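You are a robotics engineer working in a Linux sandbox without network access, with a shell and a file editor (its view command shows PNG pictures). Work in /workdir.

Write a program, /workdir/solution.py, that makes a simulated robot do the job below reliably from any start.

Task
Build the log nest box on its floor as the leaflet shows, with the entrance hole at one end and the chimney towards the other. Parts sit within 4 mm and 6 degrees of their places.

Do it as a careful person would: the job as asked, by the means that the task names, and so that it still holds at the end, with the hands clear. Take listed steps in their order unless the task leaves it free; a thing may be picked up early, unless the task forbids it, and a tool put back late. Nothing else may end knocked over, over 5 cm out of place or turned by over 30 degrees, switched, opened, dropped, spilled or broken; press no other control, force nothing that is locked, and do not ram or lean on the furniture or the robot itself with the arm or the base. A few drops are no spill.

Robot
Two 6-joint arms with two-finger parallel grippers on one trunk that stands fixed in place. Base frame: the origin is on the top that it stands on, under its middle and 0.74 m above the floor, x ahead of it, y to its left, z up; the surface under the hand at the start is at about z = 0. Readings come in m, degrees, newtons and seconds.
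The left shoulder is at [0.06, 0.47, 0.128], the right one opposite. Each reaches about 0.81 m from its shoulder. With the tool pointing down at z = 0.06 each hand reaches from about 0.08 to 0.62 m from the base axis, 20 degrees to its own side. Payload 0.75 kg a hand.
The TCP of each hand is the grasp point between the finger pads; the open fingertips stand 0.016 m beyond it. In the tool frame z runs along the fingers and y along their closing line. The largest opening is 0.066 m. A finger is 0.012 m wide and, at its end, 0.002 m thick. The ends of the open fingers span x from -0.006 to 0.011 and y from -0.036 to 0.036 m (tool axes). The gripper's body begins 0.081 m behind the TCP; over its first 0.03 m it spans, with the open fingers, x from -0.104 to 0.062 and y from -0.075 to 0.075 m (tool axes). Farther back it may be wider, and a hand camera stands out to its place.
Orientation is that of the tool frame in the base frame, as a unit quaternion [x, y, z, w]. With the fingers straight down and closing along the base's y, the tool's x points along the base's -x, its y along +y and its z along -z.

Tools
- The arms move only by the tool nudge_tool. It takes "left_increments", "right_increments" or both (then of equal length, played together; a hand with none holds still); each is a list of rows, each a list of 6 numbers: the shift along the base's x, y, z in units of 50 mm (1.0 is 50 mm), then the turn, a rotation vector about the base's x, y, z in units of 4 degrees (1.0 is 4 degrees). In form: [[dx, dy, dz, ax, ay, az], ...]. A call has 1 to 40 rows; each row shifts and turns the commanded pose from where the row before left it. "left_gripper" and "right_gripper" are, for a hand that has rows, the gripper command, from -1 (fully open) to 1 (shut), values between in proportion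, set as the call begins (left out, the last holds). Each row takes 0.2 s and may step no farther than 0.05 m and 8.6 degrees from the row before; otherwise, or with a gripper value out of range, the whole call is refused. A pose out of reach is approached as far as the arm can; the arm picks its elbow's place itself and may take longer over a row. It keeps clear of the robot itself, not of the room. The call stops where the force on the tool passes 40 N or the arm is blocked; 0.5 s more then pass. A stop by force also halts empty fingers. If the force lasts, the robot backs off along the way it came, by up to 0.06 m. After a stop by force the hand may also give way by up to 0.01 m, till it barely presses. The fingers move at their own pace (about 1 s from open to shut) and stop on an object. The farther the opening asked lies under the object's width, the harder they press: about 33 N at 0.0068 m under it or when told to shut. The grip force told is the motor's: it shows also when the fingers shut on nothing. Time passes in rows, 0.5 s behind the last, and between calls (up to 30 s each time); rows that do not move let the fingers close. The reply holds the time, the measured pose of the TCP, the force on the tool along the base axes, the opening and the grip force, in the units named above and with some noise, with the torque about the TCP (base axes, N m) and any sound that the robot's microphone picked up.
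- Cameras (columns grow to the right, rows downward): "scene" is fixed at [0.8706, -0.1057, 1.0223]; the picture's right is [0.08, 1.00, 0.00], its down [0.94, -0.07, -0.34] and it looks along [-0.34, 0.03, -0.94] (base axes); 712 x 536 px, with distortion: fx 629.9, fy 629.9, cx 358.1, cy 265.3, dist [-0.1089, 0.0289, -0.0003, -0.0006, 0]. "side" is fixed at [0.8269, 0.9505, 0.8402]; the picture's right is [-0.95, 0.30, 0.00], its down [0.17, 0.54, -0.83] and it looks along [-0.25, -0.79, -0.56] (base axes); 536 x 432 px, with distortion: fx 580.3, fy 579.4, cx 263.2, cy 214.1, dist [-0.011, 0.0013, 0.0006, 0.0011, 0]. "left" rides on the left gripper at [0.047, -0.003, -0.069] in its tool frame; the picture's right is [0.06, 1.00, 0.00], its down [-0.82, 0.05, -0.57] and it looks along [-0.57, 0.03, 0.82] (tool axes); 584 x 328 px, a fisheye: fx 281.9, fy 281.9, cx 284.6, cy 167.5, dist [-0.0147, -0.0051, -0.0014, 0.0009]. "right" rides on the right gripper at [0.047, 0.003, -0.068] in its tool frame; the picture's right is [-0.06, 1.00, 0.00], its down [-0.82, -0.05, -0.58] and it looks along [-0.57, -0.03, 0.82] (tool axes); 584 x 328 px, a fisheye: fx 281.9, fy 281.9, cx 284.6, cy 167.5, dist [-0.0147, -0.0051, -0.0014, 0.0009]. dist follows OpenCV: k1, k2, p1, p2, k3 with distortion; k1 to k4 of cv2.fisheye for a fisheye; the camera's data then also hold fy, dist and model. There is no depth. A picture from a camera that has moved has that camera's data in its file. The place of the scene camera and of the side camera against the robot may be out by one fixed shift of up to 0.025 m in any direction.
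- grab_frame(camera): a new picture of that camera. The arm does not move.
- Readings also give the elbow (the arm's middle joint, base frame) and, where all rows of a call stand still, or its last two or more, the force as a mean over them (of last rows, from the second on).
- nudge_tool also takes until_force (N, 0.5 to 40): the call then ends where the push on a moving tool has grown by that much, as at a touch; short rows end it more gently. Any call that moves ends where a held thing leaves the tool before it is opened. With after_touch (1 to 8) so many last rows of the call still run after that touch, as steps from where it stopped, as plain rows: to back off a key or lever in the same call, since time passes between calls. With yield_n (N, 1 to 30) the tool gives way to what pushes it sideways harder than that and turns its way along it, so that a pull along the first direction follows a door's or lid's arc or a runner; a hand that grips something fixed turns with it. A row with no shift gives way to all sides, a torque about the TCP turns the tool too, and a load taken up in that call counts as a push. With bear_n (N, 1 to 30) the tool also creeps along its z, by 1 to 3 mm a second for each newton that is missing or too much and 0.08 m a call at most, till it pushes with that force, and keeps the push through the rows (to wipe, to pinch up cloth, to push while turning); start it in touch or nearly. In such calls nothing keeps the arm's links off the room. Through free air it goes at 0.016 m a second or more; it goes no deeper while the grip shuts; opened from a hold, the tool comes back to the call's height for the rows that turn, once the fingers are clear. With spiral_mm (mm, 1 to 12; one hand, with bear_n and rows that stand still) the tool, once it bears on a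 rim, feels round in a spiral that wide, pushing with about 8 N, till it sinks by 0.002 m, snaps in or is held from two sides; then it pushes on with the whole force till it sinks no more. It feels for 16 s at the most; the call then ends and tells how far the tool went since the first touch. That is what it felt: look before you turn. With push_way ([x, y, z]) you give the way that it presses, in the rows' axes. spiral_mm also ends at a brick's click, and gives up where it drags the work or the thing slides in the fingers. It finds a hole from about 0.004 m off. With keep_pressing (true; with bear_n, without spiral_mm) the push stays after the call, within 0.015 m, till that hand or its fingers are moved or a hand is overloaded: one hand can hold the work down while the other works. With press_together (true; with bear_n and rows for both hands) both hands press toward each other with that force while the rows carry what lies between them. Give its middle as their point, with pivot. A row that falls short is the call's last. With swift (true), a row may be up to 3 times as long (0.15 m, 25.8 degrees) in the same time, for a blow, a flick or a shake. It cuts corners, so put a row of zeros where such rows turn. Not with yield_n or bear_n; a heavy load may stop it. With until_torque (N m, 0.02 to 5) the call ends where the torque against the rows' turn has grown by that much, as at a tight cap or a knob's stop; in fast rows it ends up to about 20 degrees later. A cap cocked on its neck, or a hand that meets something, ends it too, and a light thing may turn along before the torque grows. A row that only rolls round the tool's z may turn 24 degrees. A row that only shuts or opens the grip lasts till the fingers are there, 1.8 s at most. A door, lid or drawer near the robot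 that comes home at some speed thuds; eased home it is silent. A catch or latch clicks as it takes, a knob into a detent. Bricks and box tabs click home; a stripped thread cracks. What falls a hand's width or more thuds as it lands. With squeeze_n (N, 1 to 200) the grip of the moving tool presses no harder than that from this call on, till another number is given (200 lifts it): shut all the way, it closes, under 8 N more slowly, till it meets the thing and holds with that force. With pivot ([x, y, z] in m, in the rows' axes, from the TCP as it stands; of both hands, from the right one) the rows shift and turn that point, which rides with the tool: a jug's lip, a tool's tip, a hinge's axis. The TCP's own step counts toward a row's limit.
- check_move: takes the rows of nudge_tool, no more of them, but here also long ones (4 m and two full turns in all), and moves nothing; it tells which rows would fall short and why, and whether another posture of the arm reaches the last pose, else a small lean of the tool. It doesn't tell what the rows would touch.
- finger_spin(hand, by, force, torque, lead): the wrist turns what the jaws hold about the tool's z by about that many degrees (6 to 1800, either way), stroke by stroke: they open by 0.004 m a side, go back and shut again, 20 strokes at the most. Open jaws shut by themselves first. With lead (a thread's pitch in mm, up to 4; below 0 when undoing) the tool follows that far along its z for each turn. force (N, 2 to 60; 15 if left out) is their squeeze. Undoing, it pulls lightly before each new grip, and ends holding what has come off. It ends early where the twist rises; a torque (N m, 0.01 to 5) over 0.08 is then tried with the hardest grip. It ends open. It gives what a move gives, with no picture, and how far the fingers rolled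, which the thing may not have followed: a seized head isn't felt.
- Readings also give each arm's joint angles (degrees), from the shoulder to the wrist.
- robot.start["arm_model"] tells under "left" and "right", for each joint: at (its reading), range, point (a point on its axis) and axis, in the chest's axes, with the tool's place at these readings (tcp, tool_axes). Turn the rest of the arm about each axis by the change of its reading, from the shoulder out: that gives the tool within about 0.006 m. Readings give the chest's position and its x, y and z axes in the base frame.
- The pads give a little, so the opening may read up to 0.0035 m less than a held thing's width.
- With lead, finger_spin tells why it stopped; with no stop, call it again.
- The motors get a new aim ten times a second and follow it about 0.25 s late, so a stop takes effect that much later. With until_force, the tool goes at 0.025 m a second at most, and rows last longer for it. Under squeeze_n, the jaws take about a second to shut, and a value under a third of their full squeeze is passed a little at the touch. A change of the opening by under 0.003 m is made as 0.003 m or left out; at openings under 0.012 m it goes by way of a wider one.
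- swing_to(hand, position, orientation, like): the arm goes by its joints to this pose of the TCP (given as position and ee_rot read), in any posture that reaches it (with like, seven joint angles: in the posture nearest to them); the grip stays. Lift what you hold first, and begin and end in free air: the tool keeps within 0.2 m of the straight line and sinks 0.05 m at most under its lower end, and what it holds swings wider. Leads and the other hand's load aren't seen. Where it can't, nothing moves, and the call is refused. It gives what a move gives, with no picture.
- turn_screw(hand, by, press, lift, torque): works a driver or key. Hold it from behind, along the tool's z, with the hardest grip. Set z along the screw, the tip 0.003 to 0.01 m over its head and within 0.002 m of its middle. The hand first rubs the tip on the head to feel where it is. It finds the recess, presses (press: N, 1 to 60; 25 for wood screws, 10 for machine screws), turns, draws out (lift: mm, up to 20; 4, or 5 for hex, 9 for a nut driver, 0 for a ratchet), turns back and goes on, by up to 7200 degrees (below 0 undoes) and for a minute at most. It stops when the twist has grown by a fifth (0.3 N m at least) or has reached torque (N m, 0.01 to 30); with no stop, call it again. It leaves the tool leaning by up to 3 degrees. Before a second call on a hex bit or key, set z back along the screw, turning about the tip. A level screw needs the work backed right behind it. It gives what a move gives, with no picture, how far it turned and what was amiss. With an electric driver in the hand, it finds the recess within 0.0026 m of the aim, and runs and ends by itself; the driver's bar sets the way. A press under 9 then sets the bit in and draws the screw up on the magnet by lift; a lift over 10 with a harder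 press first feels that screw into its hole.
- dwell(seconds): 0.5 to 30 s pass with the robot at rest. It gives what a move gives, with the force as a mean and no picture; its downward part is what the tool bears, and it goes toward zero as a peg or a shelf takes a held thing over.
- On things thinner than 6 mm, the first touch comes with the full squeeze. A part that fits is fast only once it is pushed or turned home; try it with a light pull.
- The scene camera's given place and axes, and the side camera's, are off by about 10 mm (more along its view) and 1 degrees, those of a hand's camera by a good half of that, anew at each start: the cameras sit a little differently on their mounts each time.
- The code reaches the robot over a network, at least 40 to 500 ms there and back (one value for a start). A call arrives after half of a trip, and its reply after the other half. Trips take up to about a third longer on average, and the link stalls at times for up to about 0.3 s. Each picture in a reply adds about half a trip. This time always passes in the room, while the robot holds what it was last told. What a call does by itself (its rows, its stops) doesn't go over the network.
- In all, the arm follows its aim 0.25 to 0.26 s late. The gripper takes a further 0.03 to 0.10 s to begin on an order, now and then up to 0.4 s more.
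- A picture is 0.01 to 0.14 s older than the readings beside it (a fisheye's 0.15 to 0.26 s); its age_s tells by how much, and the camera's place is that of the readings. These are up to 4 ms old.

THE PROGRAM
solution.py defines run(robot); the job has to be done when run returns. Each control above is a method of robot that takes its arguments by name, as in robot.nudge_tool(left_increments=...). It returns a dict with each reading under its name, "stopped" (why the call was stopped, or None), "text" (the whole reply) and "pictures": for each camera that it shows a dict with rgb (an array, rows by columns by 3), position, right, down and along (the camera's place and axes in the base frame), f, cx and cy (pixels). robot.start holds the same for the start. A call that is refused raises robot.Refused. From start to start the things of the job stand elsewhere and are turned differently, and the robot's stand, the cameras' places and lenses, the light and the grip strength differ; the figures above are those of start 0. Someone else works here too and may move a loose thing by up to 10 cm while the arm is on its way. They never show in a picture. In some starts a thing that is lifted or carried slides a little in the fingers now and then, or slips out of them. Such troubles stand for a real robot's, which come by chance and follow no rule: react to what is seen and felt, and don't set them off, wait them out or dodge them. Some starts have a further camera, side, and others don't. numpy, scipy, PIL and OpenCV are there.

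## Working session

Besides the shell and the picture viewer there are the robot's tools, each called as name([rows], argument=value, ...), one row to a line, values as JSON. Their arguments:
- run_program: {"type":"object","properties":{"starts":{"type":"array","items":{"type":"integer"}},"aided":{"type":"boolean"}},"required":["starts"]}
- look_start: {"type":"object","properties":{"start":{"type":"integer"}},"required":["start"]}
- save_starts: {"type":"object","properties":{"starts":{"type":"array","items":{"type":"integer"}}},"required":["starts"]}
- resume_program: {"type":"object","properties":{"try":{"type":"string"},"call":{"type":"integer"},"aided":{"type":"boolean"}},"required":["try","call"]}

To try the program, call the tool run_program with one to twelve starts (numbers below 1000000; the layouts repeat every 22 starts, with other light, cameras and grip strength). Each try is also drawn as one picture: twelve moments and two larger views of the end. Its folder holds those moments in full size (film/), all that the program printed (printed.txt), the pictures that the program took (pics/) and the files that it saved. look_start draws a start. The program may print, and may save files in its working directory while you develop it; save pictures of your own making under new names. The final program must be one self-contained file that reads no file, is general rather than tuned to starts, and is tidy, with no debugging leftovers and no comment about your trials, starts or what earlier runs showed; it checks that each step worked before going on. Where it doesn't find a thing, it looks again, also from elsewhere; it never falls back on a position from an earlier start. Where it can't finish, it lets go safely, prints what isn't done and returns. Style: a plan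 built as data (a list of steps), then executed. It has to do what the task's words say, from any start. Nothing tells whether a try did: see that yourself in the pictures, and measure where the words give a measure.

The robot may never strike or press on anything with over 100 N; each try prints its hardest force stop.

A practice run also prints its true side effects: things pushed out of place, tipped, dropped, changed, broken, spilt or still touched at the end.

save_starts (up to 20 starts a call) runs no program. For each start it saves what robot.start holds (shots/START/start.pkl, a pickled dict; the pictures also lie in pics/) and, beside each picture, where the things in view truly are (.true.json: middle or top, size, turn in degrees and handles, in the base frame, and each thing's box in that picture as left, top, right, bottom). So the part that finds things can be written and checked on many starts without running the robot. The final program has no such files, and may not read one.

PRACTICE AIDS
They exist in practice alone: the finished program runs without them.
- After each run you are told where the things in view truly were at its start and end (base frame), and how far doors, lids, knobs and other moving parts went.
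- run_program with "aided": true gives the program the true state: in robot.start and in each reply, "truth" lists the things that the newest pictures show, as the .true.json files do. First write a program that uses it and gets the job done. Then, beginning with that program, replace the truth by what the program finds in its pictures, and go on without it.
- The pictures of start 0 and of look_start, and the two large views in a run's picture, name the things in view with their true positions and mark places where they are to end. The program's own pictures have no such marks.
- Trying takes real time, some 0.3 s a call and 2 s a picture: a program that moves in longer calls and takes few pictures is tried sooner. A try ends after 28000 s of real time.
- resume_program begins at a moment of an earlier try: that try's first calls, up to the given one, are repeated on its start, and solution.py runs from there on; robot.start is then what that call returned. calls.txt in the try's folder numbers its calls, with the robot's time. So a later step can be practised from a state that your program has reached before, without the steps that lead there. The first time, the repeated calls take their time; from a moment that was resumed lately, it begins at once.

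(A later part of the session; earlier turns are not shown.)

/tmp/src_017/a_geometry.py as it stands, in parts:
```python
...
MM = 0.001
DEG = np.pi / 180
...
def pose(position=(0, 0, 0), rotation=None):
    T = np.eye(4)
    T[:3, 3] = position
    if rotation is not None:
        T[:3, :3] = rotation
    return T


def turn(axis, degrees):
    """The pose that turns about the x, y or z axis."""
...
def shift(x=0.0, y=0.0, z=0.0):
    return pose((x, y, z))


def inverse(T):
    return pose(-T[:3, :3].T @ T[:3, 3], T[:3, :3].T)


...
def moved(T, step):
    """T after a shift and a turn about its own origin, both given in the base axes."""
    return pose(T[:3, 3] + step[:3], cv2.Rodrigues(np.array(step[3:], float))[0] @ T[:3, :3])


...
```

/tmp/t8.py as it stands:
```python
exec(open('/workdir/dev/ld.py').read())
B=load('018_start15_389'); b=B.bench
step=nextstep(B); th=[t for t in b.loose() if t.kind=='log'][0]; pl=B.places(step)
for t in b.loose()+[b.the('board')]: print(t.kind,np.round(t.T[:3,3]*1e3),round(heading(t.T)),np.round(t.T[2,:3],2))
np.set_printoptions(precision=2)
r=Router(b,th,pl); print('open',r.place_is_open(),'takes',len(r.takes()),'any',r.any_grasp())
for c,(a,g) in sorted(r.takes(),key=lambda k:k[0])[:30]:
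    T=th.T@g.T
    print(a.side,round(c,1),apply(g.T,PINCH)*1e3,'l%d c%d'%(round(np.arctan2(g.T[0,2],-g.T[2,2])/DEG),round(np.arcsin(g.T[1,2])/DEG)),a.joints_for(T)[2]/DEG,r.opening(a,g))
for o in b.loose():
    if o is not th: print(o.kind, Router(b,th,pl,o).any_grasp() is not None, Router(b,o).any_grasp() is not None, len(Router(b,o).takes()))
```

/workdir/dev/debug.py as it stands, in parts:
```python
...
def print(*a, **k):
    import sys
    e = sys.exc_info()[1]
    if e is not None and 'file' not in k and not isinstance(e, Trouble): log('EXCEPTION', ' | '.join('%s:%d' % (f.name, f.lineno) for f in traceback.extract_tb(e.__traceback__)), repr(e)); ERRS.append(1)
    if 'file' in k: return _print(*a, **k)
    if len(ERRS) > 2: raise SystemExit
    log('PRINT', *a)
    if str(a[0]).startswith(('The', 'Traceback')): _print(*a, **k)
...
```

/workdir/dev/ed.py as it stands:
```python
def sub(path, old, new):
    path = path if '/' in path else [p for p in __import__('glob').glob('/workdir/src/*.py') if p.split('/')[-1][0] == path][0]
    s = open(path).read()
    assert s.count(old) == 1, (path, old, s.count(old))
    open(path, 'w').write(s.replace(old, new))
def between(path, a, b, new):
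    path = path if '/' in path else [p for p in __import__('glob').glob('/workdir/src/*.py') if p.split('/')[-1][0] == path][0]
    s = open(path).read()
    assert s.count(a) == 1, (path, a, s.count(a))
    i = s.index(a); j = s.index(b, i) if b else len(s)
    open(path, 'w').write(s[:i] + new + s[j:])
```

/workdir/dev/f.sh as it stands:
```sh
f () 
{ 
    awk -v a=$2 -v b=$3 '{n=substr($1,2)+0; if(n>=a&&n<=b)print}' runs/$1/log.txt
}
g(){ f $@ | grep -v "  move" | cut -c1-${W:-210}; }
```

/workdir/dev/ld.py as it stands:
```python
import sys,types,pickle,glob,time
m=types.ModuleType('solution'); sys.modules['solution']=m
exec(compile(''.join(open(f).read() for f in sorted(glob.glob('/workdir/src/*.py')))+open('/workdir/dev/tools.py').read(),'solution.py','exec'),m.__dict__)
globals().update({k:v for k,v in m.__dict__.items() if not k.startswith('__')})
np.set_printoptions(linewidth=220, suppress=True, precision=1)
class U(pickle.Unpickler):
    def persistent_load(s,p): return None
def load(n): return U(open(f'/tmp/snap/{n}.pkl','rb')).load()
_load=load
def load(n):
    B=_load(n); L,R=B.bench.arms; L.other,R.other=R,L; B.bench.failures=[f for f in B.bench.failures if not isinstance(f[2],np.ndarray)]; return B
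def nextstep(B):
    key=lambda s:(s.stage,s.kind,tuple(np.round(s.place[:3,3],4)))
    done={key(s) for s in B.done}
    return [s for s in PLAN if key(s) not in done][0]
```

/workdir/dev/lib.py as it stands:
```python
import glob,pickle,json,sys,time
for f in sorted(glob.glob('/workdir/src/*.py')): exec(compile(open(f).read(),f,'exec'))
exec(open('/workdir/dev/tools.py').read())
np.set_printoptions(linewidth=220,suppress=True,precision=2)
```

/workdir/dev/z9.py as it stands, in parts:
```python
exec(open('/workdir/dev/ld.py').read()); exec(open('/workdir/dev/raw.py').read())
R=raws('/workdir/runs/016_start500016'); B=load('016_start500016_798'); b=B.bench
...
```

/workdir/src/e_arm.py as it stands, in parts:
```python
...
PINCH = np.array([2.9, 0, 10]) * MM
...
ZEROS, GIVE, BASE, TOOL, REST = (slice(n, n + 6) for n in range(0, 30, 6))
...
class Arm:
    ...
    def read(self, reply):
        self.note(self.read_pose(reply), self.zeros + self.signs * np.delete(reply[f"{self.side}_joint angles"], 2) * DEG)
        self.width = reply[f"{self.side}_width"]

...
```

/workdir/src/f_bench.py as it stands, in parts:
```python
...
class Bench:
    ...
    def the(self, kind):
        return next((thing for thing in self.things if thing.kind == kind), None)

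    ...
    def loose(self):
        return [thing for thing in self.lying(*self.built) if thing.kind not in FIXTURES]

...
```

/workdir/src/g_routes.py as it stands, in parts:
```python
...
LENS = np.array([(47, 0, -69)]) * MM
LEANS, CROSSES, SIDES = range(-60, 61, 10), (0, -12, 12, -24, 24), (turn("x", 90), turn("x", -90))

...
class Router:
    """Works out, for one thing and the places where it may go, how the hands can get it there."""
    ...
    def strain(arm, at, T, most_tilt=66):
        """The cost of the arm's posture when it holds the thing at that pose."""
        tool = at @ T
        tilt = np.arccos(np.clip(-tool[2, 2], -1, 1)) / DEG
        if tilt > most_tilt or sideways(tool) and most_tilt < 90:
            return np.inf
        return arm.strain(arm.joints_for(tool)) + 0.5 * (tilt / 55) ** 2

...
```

View /workdir/v/a.png

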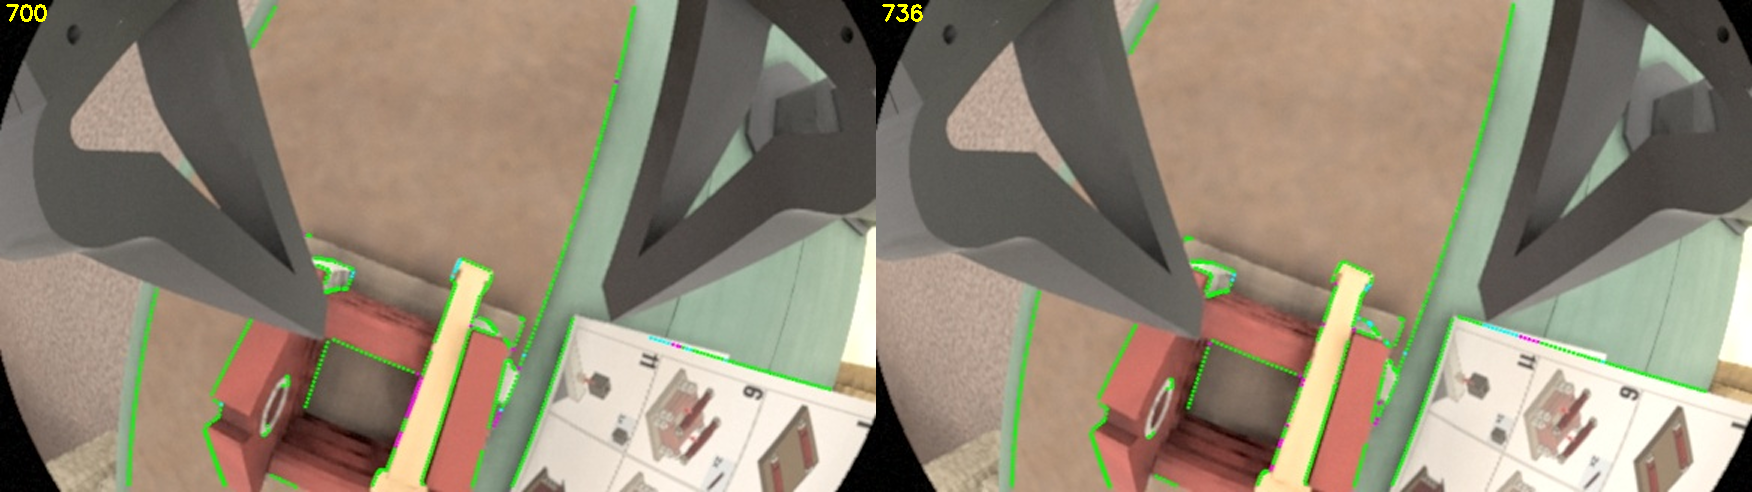

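```bash
cd /workdir; export OMP_NUM_THREADS=1; cat > /tmp/t10.py <<'E'
exec(open('/workdir/dev/ld.py').read())
B=load('018_start15_389'); b=B.bench; board=b.the('board'); L=b.arms[0]; th=[t for t in b.loose() if t.kind=='log'][0]
print(L.lengths*1e3, L.error[:6]/DEG, L.error[BASE]*1e3)
import json; print(L.robot)
def G(along,skew,lean,cross,about=0,up=1.5): return shift(along*MM,0,max(up,abs(cross)/6)*MM)@turn('z',about+skew)@turn('x',cross)@turn('y',180-lean)@pose(-PINCH)
def span(a,T):
    base, tool = (inverse(moved(np.eye(4), a.error[part])) for part in (BASE, TOOL)); W=base @ moved(T, -a.error[REST]) @ tool
    return (np.linalg.norm(W[:3,3]-a.lengths[2]*W[:3,2]-a.shoulder)-a.lengths[:2].sum())*1e3
for name,alongs,skews,crosses in (('now',(0,-32,32),(0,),(0,-24,24)),('end',(-55,55),(0,),(-24,24)),('c30',(0,-32,32),(0,),(-30,30)),('c36',(0,-32,32),(0,),(-36,36)),('s15',(0,-32,32),(-15,15),(0,)),('s25',(0,-32,32),(-25,25),(0,)),('s35',(0,-32,32),(-35,35),(0,)),('s15c12',(0,-32,32),(-15,15),(-12,12)),('s25c12',(0,-32,32),(-25,25),(-12,12)),('s15c24',(0,-32,32),(-15,15),(-24,24))):
    o=sorted((span(L,th.T@G(al,s,l,c,ab)),Router.strain(L,th.T,G(al,s,l,c,ab)),al,s,l,c,ab) for al,s,l,c,ab in itertools.product(alongs,skews,LEANS,crosses,(0,180)))
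    print(name,np.round(o[0],1),np.round(min(o,key=lambda k:k[1]),1))
E
python3 /tmp/t10.py; python3 - <<'E'
import pickle; s=pickle.load(open('/workdir/shots/15/start.pkl','rb')); print(s['arm_model']['left']['range'],s['arm_model']['left']['at'])
E
grep -A8 "STEP 7" runs/017_start15/log.txt | grep "take left" ; grep -A22 "take left log" runs/017_start15/log.txt | tail -0
```

```text
[305.8 300.  199.8] [ 0.9  0.2 -0.2 -0.1 -0.2 -0.9] [-14.5   6.    0.1  -2.5  -2.7   4.3]
None
now [ -6.5   inf  32.    0.   30.   24.  180. ] [ -6.5   inf  32.    0.   30.   24.  180. ]
end [ -9.2   3.9  55.    0.   20.   24.  180. ] [ -9.2   3.9  55.    0.   20.   24.  180. ]
c30 [-25.1   0.6  32.    0.   20.   30.  180. ] [-24.7   0.6  32.    0.  -20.  -30.    0. ]
c36 [-43.5   0.5  32.    0.   20.   36.  180. ] [-40.1   0.4  32.    0.   10.   36.  180. ]
s15 [ 12.3   inf  32.   15.  -60.    0.    0. ] [ 12.3   inf  32.   15.  -60.    0.    0. ]
s25 [-17.9   4.7  32.   25.  -60.    0.    0. ] [-16.7   4.5  32.   25.   60.    0.  180. ]
s35 [-45.4   1.1  32.   35.  -60.    0.    0. ] [-28.4   0.9  32.   35.   50.    0.  180. ]
s15c12 [ -9.1   inf  32.   15.   60.   12.  180. ] [ -7.5  14.5  32.   15.   50.   12.  180. ]
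s25c12 [-37.    1.3  32.   25.   60.   12.  180. ] [-30.8   0.9  32.   25.   50.   12.  180. ]
s15c24 [-34.   1.  32.  15.  50.  24. 180.] [-26.7   0.6  32.   15.   30.   24.  180. ]
[[-175.0, 175.0], [-104.0, 70.0], [0.0, 0.0], [2.0, 178.0], [-175.0, 175.0], [-105.0, 126.0], [-175.0, 175.0]] [52.46, 19.37, 0.0, 64.25, 0.03, 97.71, 52.05]
```

```bash
cd /workdir; export OMP_NUM_THREADS=1; python3 - <<'E'
exec(open('dev/ed.py').read())
sub('g','(0, -12, 12, -24, 24), (turn','(0, -12, 12, -24, 24, -32, 32), (turn')
E
python3 /tmp/t8.py | tail -18 | cut -c1-150; cat /tmp/s2.txt; sed -n 165,245p src/d_finding.py
```

```text
left 6.8 [-16.     0.     5.33] l-12 c-31 26.09438270410828 (inf, 0.033)
left 6.9 [32.    0.    5.33] l-12 c-31 34.71896238079137 (inf, 0.033)
left 6.9 [-16.     0.     5.33] l-12 c-31 25.075574974439544 (inf, 0.033)
left 6.9 [32.    0.    5.33] l-23 c-30 36.812265717075576 (inf, 0.033)
left 6.9 [32.    0.    5.33] l-12 c-31 35.08789446194531 (inf, 0.033)
left 7.0 [32.    0.    5.33] l-23 c-30 37.096320341522876 (np.float64(10.866573418731816), 0.033)
left 7.0 [16.    0.    5.33] l0 c-32 24.653801968564327 (inf, 0.033)
left 7.0 [0.   0.   5.33] l-45 c-24 28.773452588008947 (inf, 0.033)
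left 7.1 [16.    0.    5.33] l-45 c-24 29.89037997967259 (np.float64(2.4078639845897696), 0.033)
left 7.1 [32.    0.    5.33] l-34 c-27 35.43988978954388 (np.float64(1.2560665170658827), 0.033)
left 7.2 [32.    0.    5.33] l-34 c-27 36.38556465006608 (np.float64(0.5955418114432918), 0.039)
left 7.2 [32.    0.    5.33] l0 c-32 28.67918360081862 (inf, 0.033)
left 7.2 [32.    0.    5.33] l0 c-32 29.864869438866762 (inf, 0.033)
roof True True 98
ridge pole True True 947
chimney True True 34
entrance gable True True 284
plain gable True True 808
end diverged at 418: nudge_tool grab_frame
             if (np.abs(seed - near)[:2] < reach).all()]
    if not seeds:
        return None
    ground, centre = relief(known), points.mean(0)

    def ranking(R, at):
        """Drops the poses on to the relief, and ranks them by the colours seen and by how firmly they rest."""
        levers, facing = (np.float32(vectors @ R.transpose(0, 2, 1)) for vectors in (points - centre, normals))
        i, j = np.clip((levers[..., :2] + at[:, None, :2] - AREA[0, 0]) / CELL + 0.5, 0, np.array(ground.shape) - 1).astype(int).T
        gaps = levers[..., 2] - ground[i.T, j.T]
        at[:, 2] = -gaps.min(1)
        wobble = np.max([np.where(sign * levers[..., k] > 0, gaps, 1).min(1) for k in (0, 1) for sign in (1, -1)], axis=0) + at[:, 2]
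        score, skin = -wobble / (70 * MM), levers + np.float32(at[:, None])
        for view, (gains, depth) in zip(views, maps):
            towards = np.float32(view.T[:3, 3]) - skin
            far = np.linalg.norm(towards, axis=2)
            u, v = np.clip(view.pixels(skin) / 2 + 0.5, 0, np.array(depth.shape[::-1]) - 1).astype(int).T
            shown = np.maximum(0, (facing * towards).sum(2) / far) * (far < depth[v.T, u.T] + 8 * MM)
            score += (shown * gains[colours, v.T, u.T]).sum(1) * 4 / (len(points) * len(views))
        return np.argsort(-score)

    count = 10000
    tilts = Rotation.from_rotvec(random.normal(size=(count, 3)) * random.choice([0, 10, 25, 45], (count, 1)) * DEG)
    yaws = Rotation.from_rotvec(random.uniform(-np.pi, np.pi, (count, 1)) * (0, 0, 1))
    R = (yaws * tilts).as_matrix() @ random.choice(RESTS[kind], count)[:, :3, :3]
    at = random.choice(seeds, count) - (R @ (random.choice(points[colours == main], count) - centre)[..., None])[..., 0]
    for scale in 14, 10, 7, 4, 2:
        best = np.repeat(ranking(R, at)[:60], 40)
        steps = random.normal(size=(len(best), 6)) * scale * np.repeat([MM, DEG], 3) * random.uniform(size=(len(best), 1))
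        R, at = Rotation.from_rotvec(steps[:, 3:]).as_matrix() @ R[best], at[best] + steps[:, :3]
    best = ranking(R, at)[0]
    return Thing(kind, pose(at[best] - R[best] @ centre, R[best]), spread(5, 5))


def refine(views, known, thing, board):
    """Fits a thing that lies roughly so to the pictures. Tells what share of its outline they bear out."""
    lay(thing, board)
    degrees = 0.7 / np.linalg.norm(thing.shape.high - thing.shape.low)
    search(views, known + [thing], thing, spread((6, 6, 0.01), (0.01, 0.01, degrees)), 1200)
    lay(thing, board)
    return fit(views, known + [thing], [Tie(thing, thing.T, thing.doubt)], (3, 2, 2), [thing])[thing].share


def fallen(views, known, kind, board, near, reach):
    """The ways in which a fallen thing may lie, each with the share of its outline that the pictures bear out."""
    rough = tumble(views, known, kind, near, reach)
    for roll in ROLLS.get(kind, [UPRIGHT]) + [turn("x", 45), turn("x", -45)] * (kind in ROLLS) if rough else []:
        thing, flat = replace(rough, T=rough.T @ roll), Thing(kind, levelled(rough.T @ roll))
        if lay(flat, board) and abs(flat.middle[2] - thing.middle[2]) < 4 * MM and distance(flat.T, thing.T)[1] < 6:
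            yield refine(views[-1:], known, flat, board), flat
        else:
            yield 0.85 * fit(views, known + [thing], [Tie(thing, thing.T, spread(3, 4))], (5, 3, 2, 2), [thing])[thing].share, thing


def likeliest(views, known, tried, count=1, least=0.35):
    """Up to count of the tried things that outline and colours bear out best, and that overlap no others."""
    tried = [(share, preference(views, known, thing), thing) for share, thing in tried if share > least]
    found = []
    for _, colouring, thing in sorted(tried, key=lambda entry: -entry[0] * entry[1]):
        core = apply(thing.T, 0.7 * thing.shape.skin) + 0.3 * thing.middle - 0.3 * thing.T[:3, 3]
        depth = min((other.shape.clearance(apply(inverse(other.T), core), MM) for other in known + found if other.kind != "board"), default=0)
        if len(found) < count and (depth > -2 * MM or thing.kind == "roof") and colouring > (0 if thing.kind in FIXTURES else 0.2):
            thing.T = thing.T @ turn("x", 180 * (thing.kind in ROLLS and thing.T[2, 2] < 0))
            found.append(thing)
    return found


def find(view, known, kind, count, board, any_way_up=True, least=0.35):
    """Up to count things of a kind that the picture shows besides the known ones."""
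    tried = list(fallen([view], known, kind, board, board.middle, (0.32, 0.62))) if any_way_up and board and kind not in FIXTURES else []
    for rest in RESTS[kind][:1 + any_way_up]:
        own = []
        for T in sightings(view, known, kind, rest, board):
            if len(own) == count + 4:
                break
            if all(np.linalg.norm((other.T - T)[:2, 3]) > 30 * MM for share, other in own if share > 0.5):
                thing = Thing(kind, T)
                own.append((refine([view], known, thing, board), thing))
        tried += own
    return likeliest([view], known, tried, count, least)
```

```bash
cd /workdir; cat dev/replay.py dev/raw.py; . dev/f.sh; W=200 f 018_start500001 410 424; diff <(cut -c1-150 runs/018_start500001/log.txt | sed 's/ [0-9.]*s$//; s/cpu [0-9]*//' ) <(cut -c1-150 /tmp/rp_018_start500001/log.txt| sed 's/ [0-9.]*s$//; s/cpu [0-9]*//') | head -20; ls runs/018_start500001/pics | grep "^4[12]" | head -30
```

```text
exec(open('/workdir/dev/lib.py').read())
class End(BaseException): pass
class Replay:
    class Refused(Exception): pass
    def __init__(s,d,stop=1e9):
        s.d=d; s.start,s.tape=pickle.load(open(d+'/tape.pkl','rb')); s.n=0; s.stop=stop; s.files=sorted((f for f in glob.glob(d+'/pics/*.png') if '/000_' not in f),key=lambda f:int(f.split('/')[-1].split('_')[0])); s.k=0
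    def __getattr__(s,name):
        def call(**k):
            if s.n>=min(len(s.tape),s.stop): raise End()
            n,k0,r=s.tape[s.n]; s.n+=1
            if n!=name or k.get('camera')!=k0.get('camera'): raise End(f'diverged at {s.n}: {n} {name}')
            r=dict(r)
            if r.get('pictures'): r['pictures']={c:{**p,'rgb':cv2.imread(s.files[s.k])[...,::-1]} for c,p in r['pictures'].items()}; s.k+=1
            return r
        return call
# raw(RUN, call) -> picture dict with rgb
import pickle,glob,cv2
def raws(d):
    st,tape=pickle.load(open(d+'/tape.pkl','rb')); files=sorted((f for f in glob.glob(d+'/pics/*.png') if '/000_' not in f),key=lambda f:int(f.split('/')[-1].split('_')[0])); out={}; k=0
    for n,(name,kw,r) in enumerate(tape,1):
        if r.get('pictures'): out[n]=(files[k],kw['camera'],r); k+=1
    return out
[410 611s]   move r 1 [ 0.   3.   0.  -0.1 -0.7 -0.2] err [-0.1  -0.1   0.26 -0.02 -0.11  0.12]
[411 611s] look  r 194/198 d[ 0.  -0.1 -0.2 -0.1  0.  -0.1] floor 0/0 0.1s
[412 614s]   move r 2 [ 0.   2.9  0.   0.3 -1.4 -0.4] err [-0.02 -0.21  0.02 -0.01 -0.21 -0.16]
[413 615s]   move r 1 [0.  0.2 0.  0.1 0.2 0.1] err [ 0.    0.01  0.01  0.09  0.   -0.1 ]
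[414 616s]   opening r 0.0 -> 20.8
[415 618s] STOPPED stopped in row 7 (right hand): the held thing left the tool; the commanded pose is now the measured one time: 618.2
[415 618s] TROUBLE the right arm was stopped: stopped in row 7 (right hand): the held thing left the tool; the commanded pose is now the measured one
[415 618s] PRINT Stage 7: the right arm was stopped: stopped in row 7 (right hand): the held thing left the tool; the commanded pose is now the measured one.
[415 618s] > recover
[415 618s] > lose log
[416 619s]   opening r 25.0 -> 25.0
[416 619s] > park left 
[417 624s]   move l 1 [ 97.9  -8.  -10.1   0.5  47.4   0.9] err [-0.19  0.27 -0.07  0.22  0.23 -0.17]
[417 624s] > park right 
[418 628s]   move r 1 [-38.3 -46.5  25.7  -1.2  14.7   1.7] err [ 0.5  -0.12 -2.36  0.    0.69  0.58]
[419 628s] glance scene NEW log [ 589.6 -473.    23.6]
[419 628s] > peer 
[420 634s]   move r 1 [ 18.3  39.5 -21.8  34.6  -5.2  84.4] err [ 0.27  0.36 -2.63 -1.52  1.52  1.6 ]
[421 634s] look  r 119/161 d[-0.1 -0.2  1.2 -0.   0.  -0. ] floor 0/0 0.1s
[421 634s] examine log True [ -0.1   0.2  -0.1 -90.    2.2  -0.1] at [ 590.3 -472.2   23.5] zz [-0.  0. 10.]
[421 634s] === STEP 7 log [ 0. 56. 90.]
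[421 634s] > take right log  
[422 640s]   move r 1 [ 19.2   6.9   0.8 -31.9 -11.6 -87.1] err [-0.46 -0.66 -0.02  0.57 -0.33 -0.26]
[423 640s] look  r 144/153 d[ 0.8  0.1 -1.3  0.  -0.1 -0.1] floor 0/0 0.1s
[424 641s]   move r 1 [ 0.4  3.7  0.  -0.6 -0.1  0.3] err [-0.07 -0.52  0.1  -0.01 -0.41 -0.31]
485,495c485,486
< [415 618s] STOPPED stopped in row 7 (right hand): the held thing left the tool; the commanded pose is now the measured one time: 618.2
< left_position: [0.2944, 0.0937, 0.2282]
< left_ee_rot: [0.447, 0.828, -0.169, 0.292]
< left_contact_force: [0.2, -1.9, 1.0]
< left_wrist_torque: [0.16, 0.05, 0.01]
< left_width: 0.0658
< left_grip_force: 0.0
< left_joint angles: [57.9, -7.3, 0.0, 106.9, 0.5, 41.0, 0.9]
< left_elbow: [0.071, 0.452, 0.4
< [415 618s] TROUBLE the right arm was stopped: stopped in row 7 (right hand): the held thing left the tool; the commanded pose is now the measured one
< [415 618s] PRINT Stage 7: the right arm was stopped: stopped in row 7 (right hand): the held thing left the tool; the commanded pose is now the measur
---
> [415 618s] EXCEPTION build:2141 | carry_out:2294 | carry_out:2089 | fetch:2041 | pick:2019 | g:2245 | take:1919 | move:2238 | move:1052 | send:1018 | 
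> [415 618s] PRINT Stage 7: 'text'.
497,498c488
< [415 618s] > lose log
< [416 619s]   opening r 25.0 -> 25.0
---
> [416 619s]   move r 1 [ 0.  -5.6  0.  -0.   2.2  0.1] err [ 0.01 -0.24 -0.05 -0.27 -0.01  0.17]
412_right.json
412_right.png
413_left.json
413_left.png
414_scene.json
414_scene.png
416_right.json
416_right.png
417_left.json
417_left.png
418_scene.json
418_scene.png
420_right.json
420_right.png
421_left.json
421_left.png
422_scene.json
422_scene.png
424_right.json
424_right.png
425_left.json
425_left.png
426_scene.json
426_scene.png
428_right.json
428_right.png
429_left.json
429_left.png
```

```bash
cd /workdir; ls; ls src dev runs | head -150; cat dev/mk.sh; cat dev/debug.py; wc -l src/*.py
```

```text
__pycache__
dev
pics
runs
shots
solution.py
src
start0
v
dev:
ba.py
base0.py
base1.py
cams0.pkl
cams5.pkl
debug.py
dims.py
ed.py
f.sh
fake.py
fing.pkl
fing2.pkl
kin0.py
ld.py
lib.py
links.py
mk.sh
mont.py
ov.py
raw.py
replay.py
rp.py
sh2.py
shape.pkl
show.py
snap.py
startcams.pkl
t1.py
t10.py
t11.py
t12.py
t13.py
t14.py
t2.py
t3.py
t4.py
t5.py
t6.py
t7.py
t8.py
t9.py
tools.py
tr.sh
u1.py
u2.py
u3.py
u4.py
u5.py
u6.py
u7.py
u8.py
u9.py
up.py
v1.py
v2.py
v3.py
v4.py
v5.py
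v6.py
v7.py
v8.py
v9.py
vis0.py
w1.py
w2.py
w3.py
w4.py
x1.py
x2.py
x3.py
x4.py
y1.py
y2.py
y3.py
y4.py
y5.py
y6.py
y7.py
z1.py
z2.py
z3.py
z4.py
z5.py
z6.py
z7.py
z8.py
z9.py

runs:
003_start0
004_start0
005_start10
005_start13
005_start2
005_start21
005_start22
005_start7
006_start7
007_start0
008_start0
008_start20
008_start8
009_start0
009_start1
010_start0
011_start0
011_start5
012_start0
012_start12
012_start20
012_start3
013_start11
013_start16
013_start25
013_start34
013_start4
013_start42
013_start6
013_start9
014_start14
014_start15
014_start16
014_start17
014_start20
014_start34
014_start42
014_start6
015_start14
015_start15
015_start16
015_start42
015_start500001
015_start500002
015_start500016
015_start6
016_start42
016_start500016
017_start14
017_start15
017_start16
017_start20
017_start42
017_start500001
017_start500002
017_start6
018_start14
018_start15
018_start18
018_start20
#!/bin/bash
# mk.sh [final | extra.py]
cd /workdir
if [ "$1" = final ]; then cat src/*.py > solution.py; else cat src/*.py > solution.py; echo >> solution.py; cat dev/tools.py $1 dev/debug.py >> solution.py; fi
python3 -m py_compile solution.py && wc -l solution.py


# ================================================================ development only
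import pickle, time, traceback, os
np.set_printoptions(linewidth=220, suppress=True, precision=1)
TRUTH = {}
class Spy:
    def __init__(s, robot):
        s.robot, s.start, s.Refused, s.n, s.tape, s.t = robot, robot.start, robot.Refused, 0, [], 0
        s.truth = robot.start.get('truth')
    def __getattr__(s, name):
        def call(**k):
            r = getattr(s.robot, name)(**k); s.n += 1; s.t = r.get('time', s.t)
            if r.get('truth'): s.truth = r['truth']
            q = {a: b for a, b in r.items() if a != 'text'}
            if q.get('pictures'): q['pictures'] = {c: {**p, 'rgb': None} for c, p in q['pictures'].items()}
            s.tape.append((name, k, q))
            if r.get('stopped'): log('STOPPED', r['stopped'], r['text'][:300])
            return r
        return call
SPY = None
def log(*a):
    with open('log.txt', 'a') as f: print('[%d %.0fs]' % (SPY.n, SPY.t), *a, file=f)
_adjust = Bench.adjust
def adjust(self, views, above=None):
    pred = {a: v.T for a, v in views.items()}; grips = {a: a.grip for a in views if a.load}; old = {t: t.T for t in self.things}
    t = time.process_time(); sup = _adjust(self, views, above)
    s = ' +S' if above else ''
    for a, v in views.items():
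        s += ' %s %d/%d d%s' % (a.side[0], sup[v].found, sup[v].expected, six(gap(v.T @ inverse(a.mount), pred[a] @ inverse(a.mount))))
        if a in grips: s += ' load %d/%d g%s' % (sup[a.load].found, sup[a.load].expected, six(gap(a.grip, grips[a])))
    if self.the('floor'): s += ' floor %d/%d' % (sup[self.the('floor')].found, sup[self.the('floor')].expected)
    for th in self.things:
        if sup[th].poor: s += ' POOR %s %d/%d w%.2f' % (th.kind, sup[th].found, sup[th].expected, sup[th].weakest)
        elif not self.holder(th) and distance(th.T, old[th])[0] > .003: s += ' MOVED %s %s' % (th.kind, six(gap(th.T, old[th])))
    log('look', s, '%.1fs' % (time.process_time() - t))
    os.makedirs('ov', exist_ok=True); k = len(os.listdir('ov'))
    cv2.imwrite('ov/%04d_%02d.jpg' % (SPY.n, k % 100), np.hstack([overlay(v, self.things, 1.)[::-1, ::-1] for v in views.values()]))
    return sup
Bench.adjust = adjust
_move = Arm.move
def move(self, *goals, **k):
    q0 = self.q; _move(self, *goals, **k)
    log('  move', self.side[0], len(goals), np.array2string((goals[-1] - q0) / DEG, precision=1), 'err', np.array2string((self.q - goals[-1]) / DEG, precision=2))
Arm.move = move
def traced(cls, name):
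    f = getattr(cls, name, None)
    if f is None: return
    def g(self, *a, **k):
        log('>', name, *[getattr(x, 'side', None) or getattr(x, 'kind', None) or (x if isinstance(x, str) else '') for x in a]); return f(self, *a, **k)
    setattr(cls, name, g)
for n in 'lose calibrate park peer hunt'.split(): traced(Bench, n)
_glance = Bench.glance
def glance(self, camera='scene'):
    old = {t: t.T for t in self.things}; _glance(self, camera)
    os.makedirs('ov', exist_ok=True); cv2.imwrite('ov/%04d_g.jpg' % SPY.n, overlay(self.overview, self.things, 1.))
    log('glance', camera, *['%s %s %s' % ('NEW' if t not in old else 'RELOCATED', t.kind, t.T[:3, 3] * 1e3) for t in self.things if t not in old or t.T is not old[t]], *['MISSING %s' % k for k in self.missing if self.missing[k]])
Bench.glance = glance
def report(bench, only=None):
    if not SPY.truth: return
    tr = truth_things(SPY.truth); f = bench.the('floor'); tf = [t for t in tr if t.kind == 'floor']
    if not tf: return
    F = min((tf[0].T, tf[0].T @ turn('z', 180)), key=lambda T: distance(T, f.T)[1])
    for t in tr:
        c = [x for x in bench.things if x.kind[-3:] == t.kind[-3:]]
        if not c: continue
        rel = inverse(F) @ t.T
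        if np.abs(rel[:2, 3]).max() > .075: continue
        x = min(c, key=lambda x: np.linalg.norm((inverse(f.T) @ x.T - rel)[:3, 3])); e = inverse(f.T) @ x.T
        if only in (None, x): log('   truth', t.kind, rel[:3, 3] * 1e3, t.raw['tilt'], 'est err', six(min((gap(e @ turn('z', a), rel) for a in (0, 180)), key=lambda g: abs(g[5]))))
for n in 'take set_in put_down let_go watch clear_away recover centre'.split(): traced(Builder, n)
_misfit = misfit
def misfit(thing, seat):
    m = _misfit(thing, seat)
    if thing not in BUILDER.done.values() or np.abs(m).max() > .002: log('misfit', thing.kind, m.mean(0) * 1e3, 'dz %.1f' % ((m[0, 2] - m[1, 2]) * 1e3))
    return m
_init = Builder.__init__
def init(self, robot):
    global BUILDER
    BUILDER = self; _init(self, robot)
Builder.__init__ = init
_open = Arm.set_opening
def set_opening(self, opening, **k):
    _open(self, opening, **k); log('  opening', self.side[0], '%.1f -> %.1f' % (opening * 1e3, self.width * 1e3))
Arm.set_opening = set_opening
_lower = Builder.lower
def lower(self, arm, T, *r, **k):
    if r: return _lower(self, arm, T, *r)
    offs = lambda: np.array2string(((apply(arm.load.T, JOINTS) - apply(T, JOINTS)) @ T[:3, :3] * 1e3).ravel(), precision=1)
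    a = offs(); _lower(self, arm, T, **k); log('LOWER', arm.load.kind, a, '->', offs())
Builder.lower = lower
_rub = Builder.rub
def rub(self, arm, T):
    n = SPY.n; z = arm.load.T[2, 3]; r = _rub(self, arm, T); log('RUB', arm.load.kind, SPY.n - n, None if r is None else r[:2, 3] * 1e3, 'sank %.1f' % ((z - arm.load.T[2, 3]) * 1e3)); return r
Builder.rub = rub
_carry = Builder.carry_out
def carry_out(self, step):
    log('=== STEP', step.stage, step.kind, step.place[:3, 3] * 1e3); t = time.process_time()
    try: _carry(self, step)
    except Trouble as e: log('TROUBLE', e); raise
    log('=== END', step in self.done, 'cpu %.0f' % (time.process_time() - t))
    if SPY.truth and step in self.done:
        SPY.grab_frame(camera='scene'); report(self.bench, self.done[step])
    pickle.dump((SPY.start, SPY.tape), open('tape.pkl', 'wb'))
Builder.carry_out = carry_out
_print, ERRS = print, []
def print(*a, **k):
    import sys
    e = sys.exc_info()[1]
    if e is not None and 'file' not in k and not isinstance(e, Trouble): log('EXCEPTION', ' | '.join('%s:%d' % (f.name, f.lineno) for f in traceback.extract_tb(e.__traceback__)), repr(e)); ERRS.append(1)
    if 'file' in k: return _print(*a, **k)
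    if len(ERRS) > 2: raise SystemExit
    log('PRINT', *a)
    if str(a[0]).startswith(('The', 'Traceback')): _print(*a, **k)
_examine = Bench.examine
def examine(self, thing):
    T = thing.T; r = _examine(self, thing); log('examine', thing.kind, r, six(gap(thing.T, T)), 'at', thing.middle * 1e3, 'zz', thing.T[2, :3] * 10); return r
Bench.examine = examine
_tell = Bench.tell_apart
def tell_apart(self, thing, views):
    e = dict(self.evidence); k = thing.kind; T = thing.T; _tell(self, thing, views)
    if e != self.evidence: log('evidence', k, {m: round(float(v), 2) for m, v in self.evidence.items()}, 'FLIP' * bool(k != thing.kind or distance(T, thing.T)[1] > 90))
Bench.tell_apart = tell_apart
START = int(os.getcwd().split('start')[-1]) if 'start' in os.getcwd() else 0
DICE, DROPS = np.random.default_rng(START), []
_travel = Bench.travel
def travel(self, arm, goal, opening=None, make_room=True):
    if 500000 <= START < 600000 and arm.load and len(DROPS) < 5 and DICE.random() < .2:
        way = self.way(arm, goal, opening)
        if way and self.apart(arm, goal) > .035:
            way = [arm.q] + way; k = int(np.argmax([np.abs(b - a)[[0, 2, 5]].sum() for a, b in zip(way, way[1:])]))
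            arm.move(*way[1:k + 1], way[k] + DICE.uniform(.1, 1) * (way[k + 1] - way[k]))
            DROPS.append(1); log('HOOK DROP', arm.load.kind, arm.load.middle * 1e3)
            arm.set_opening(min(arm.thickness + .012, FULL_WIDTH)); arm.set_opening(0); raise Trouble('hook drop')
    return _travel(self, arm, goal, opening, make_room)
Bench.travel = travel
_run = run
def run(robot):
    global SPY
    SPY = Spy(robot)
    try: _run(SPY); SPY.grab_frame(camera='scene'); report(BUILDER.bench)
    except SystemExit: _print('exceptions')
    except Exception: print(traceback.format_exc()[-900:]); log(traceback.format_exc())
    pickle.dump((robot.start, SPY.tape), open('tape.pkl', 'wb'))
    94 src/a_geometry.py
   196 src/b_shapes.py
   273 src/c_views.py
   244 src/d_finding.py
   300 src/e_arm.py
   394 src/f_bench.py
   240 src/g_routes.py
   431 src/h_job.py
  2172 total
```

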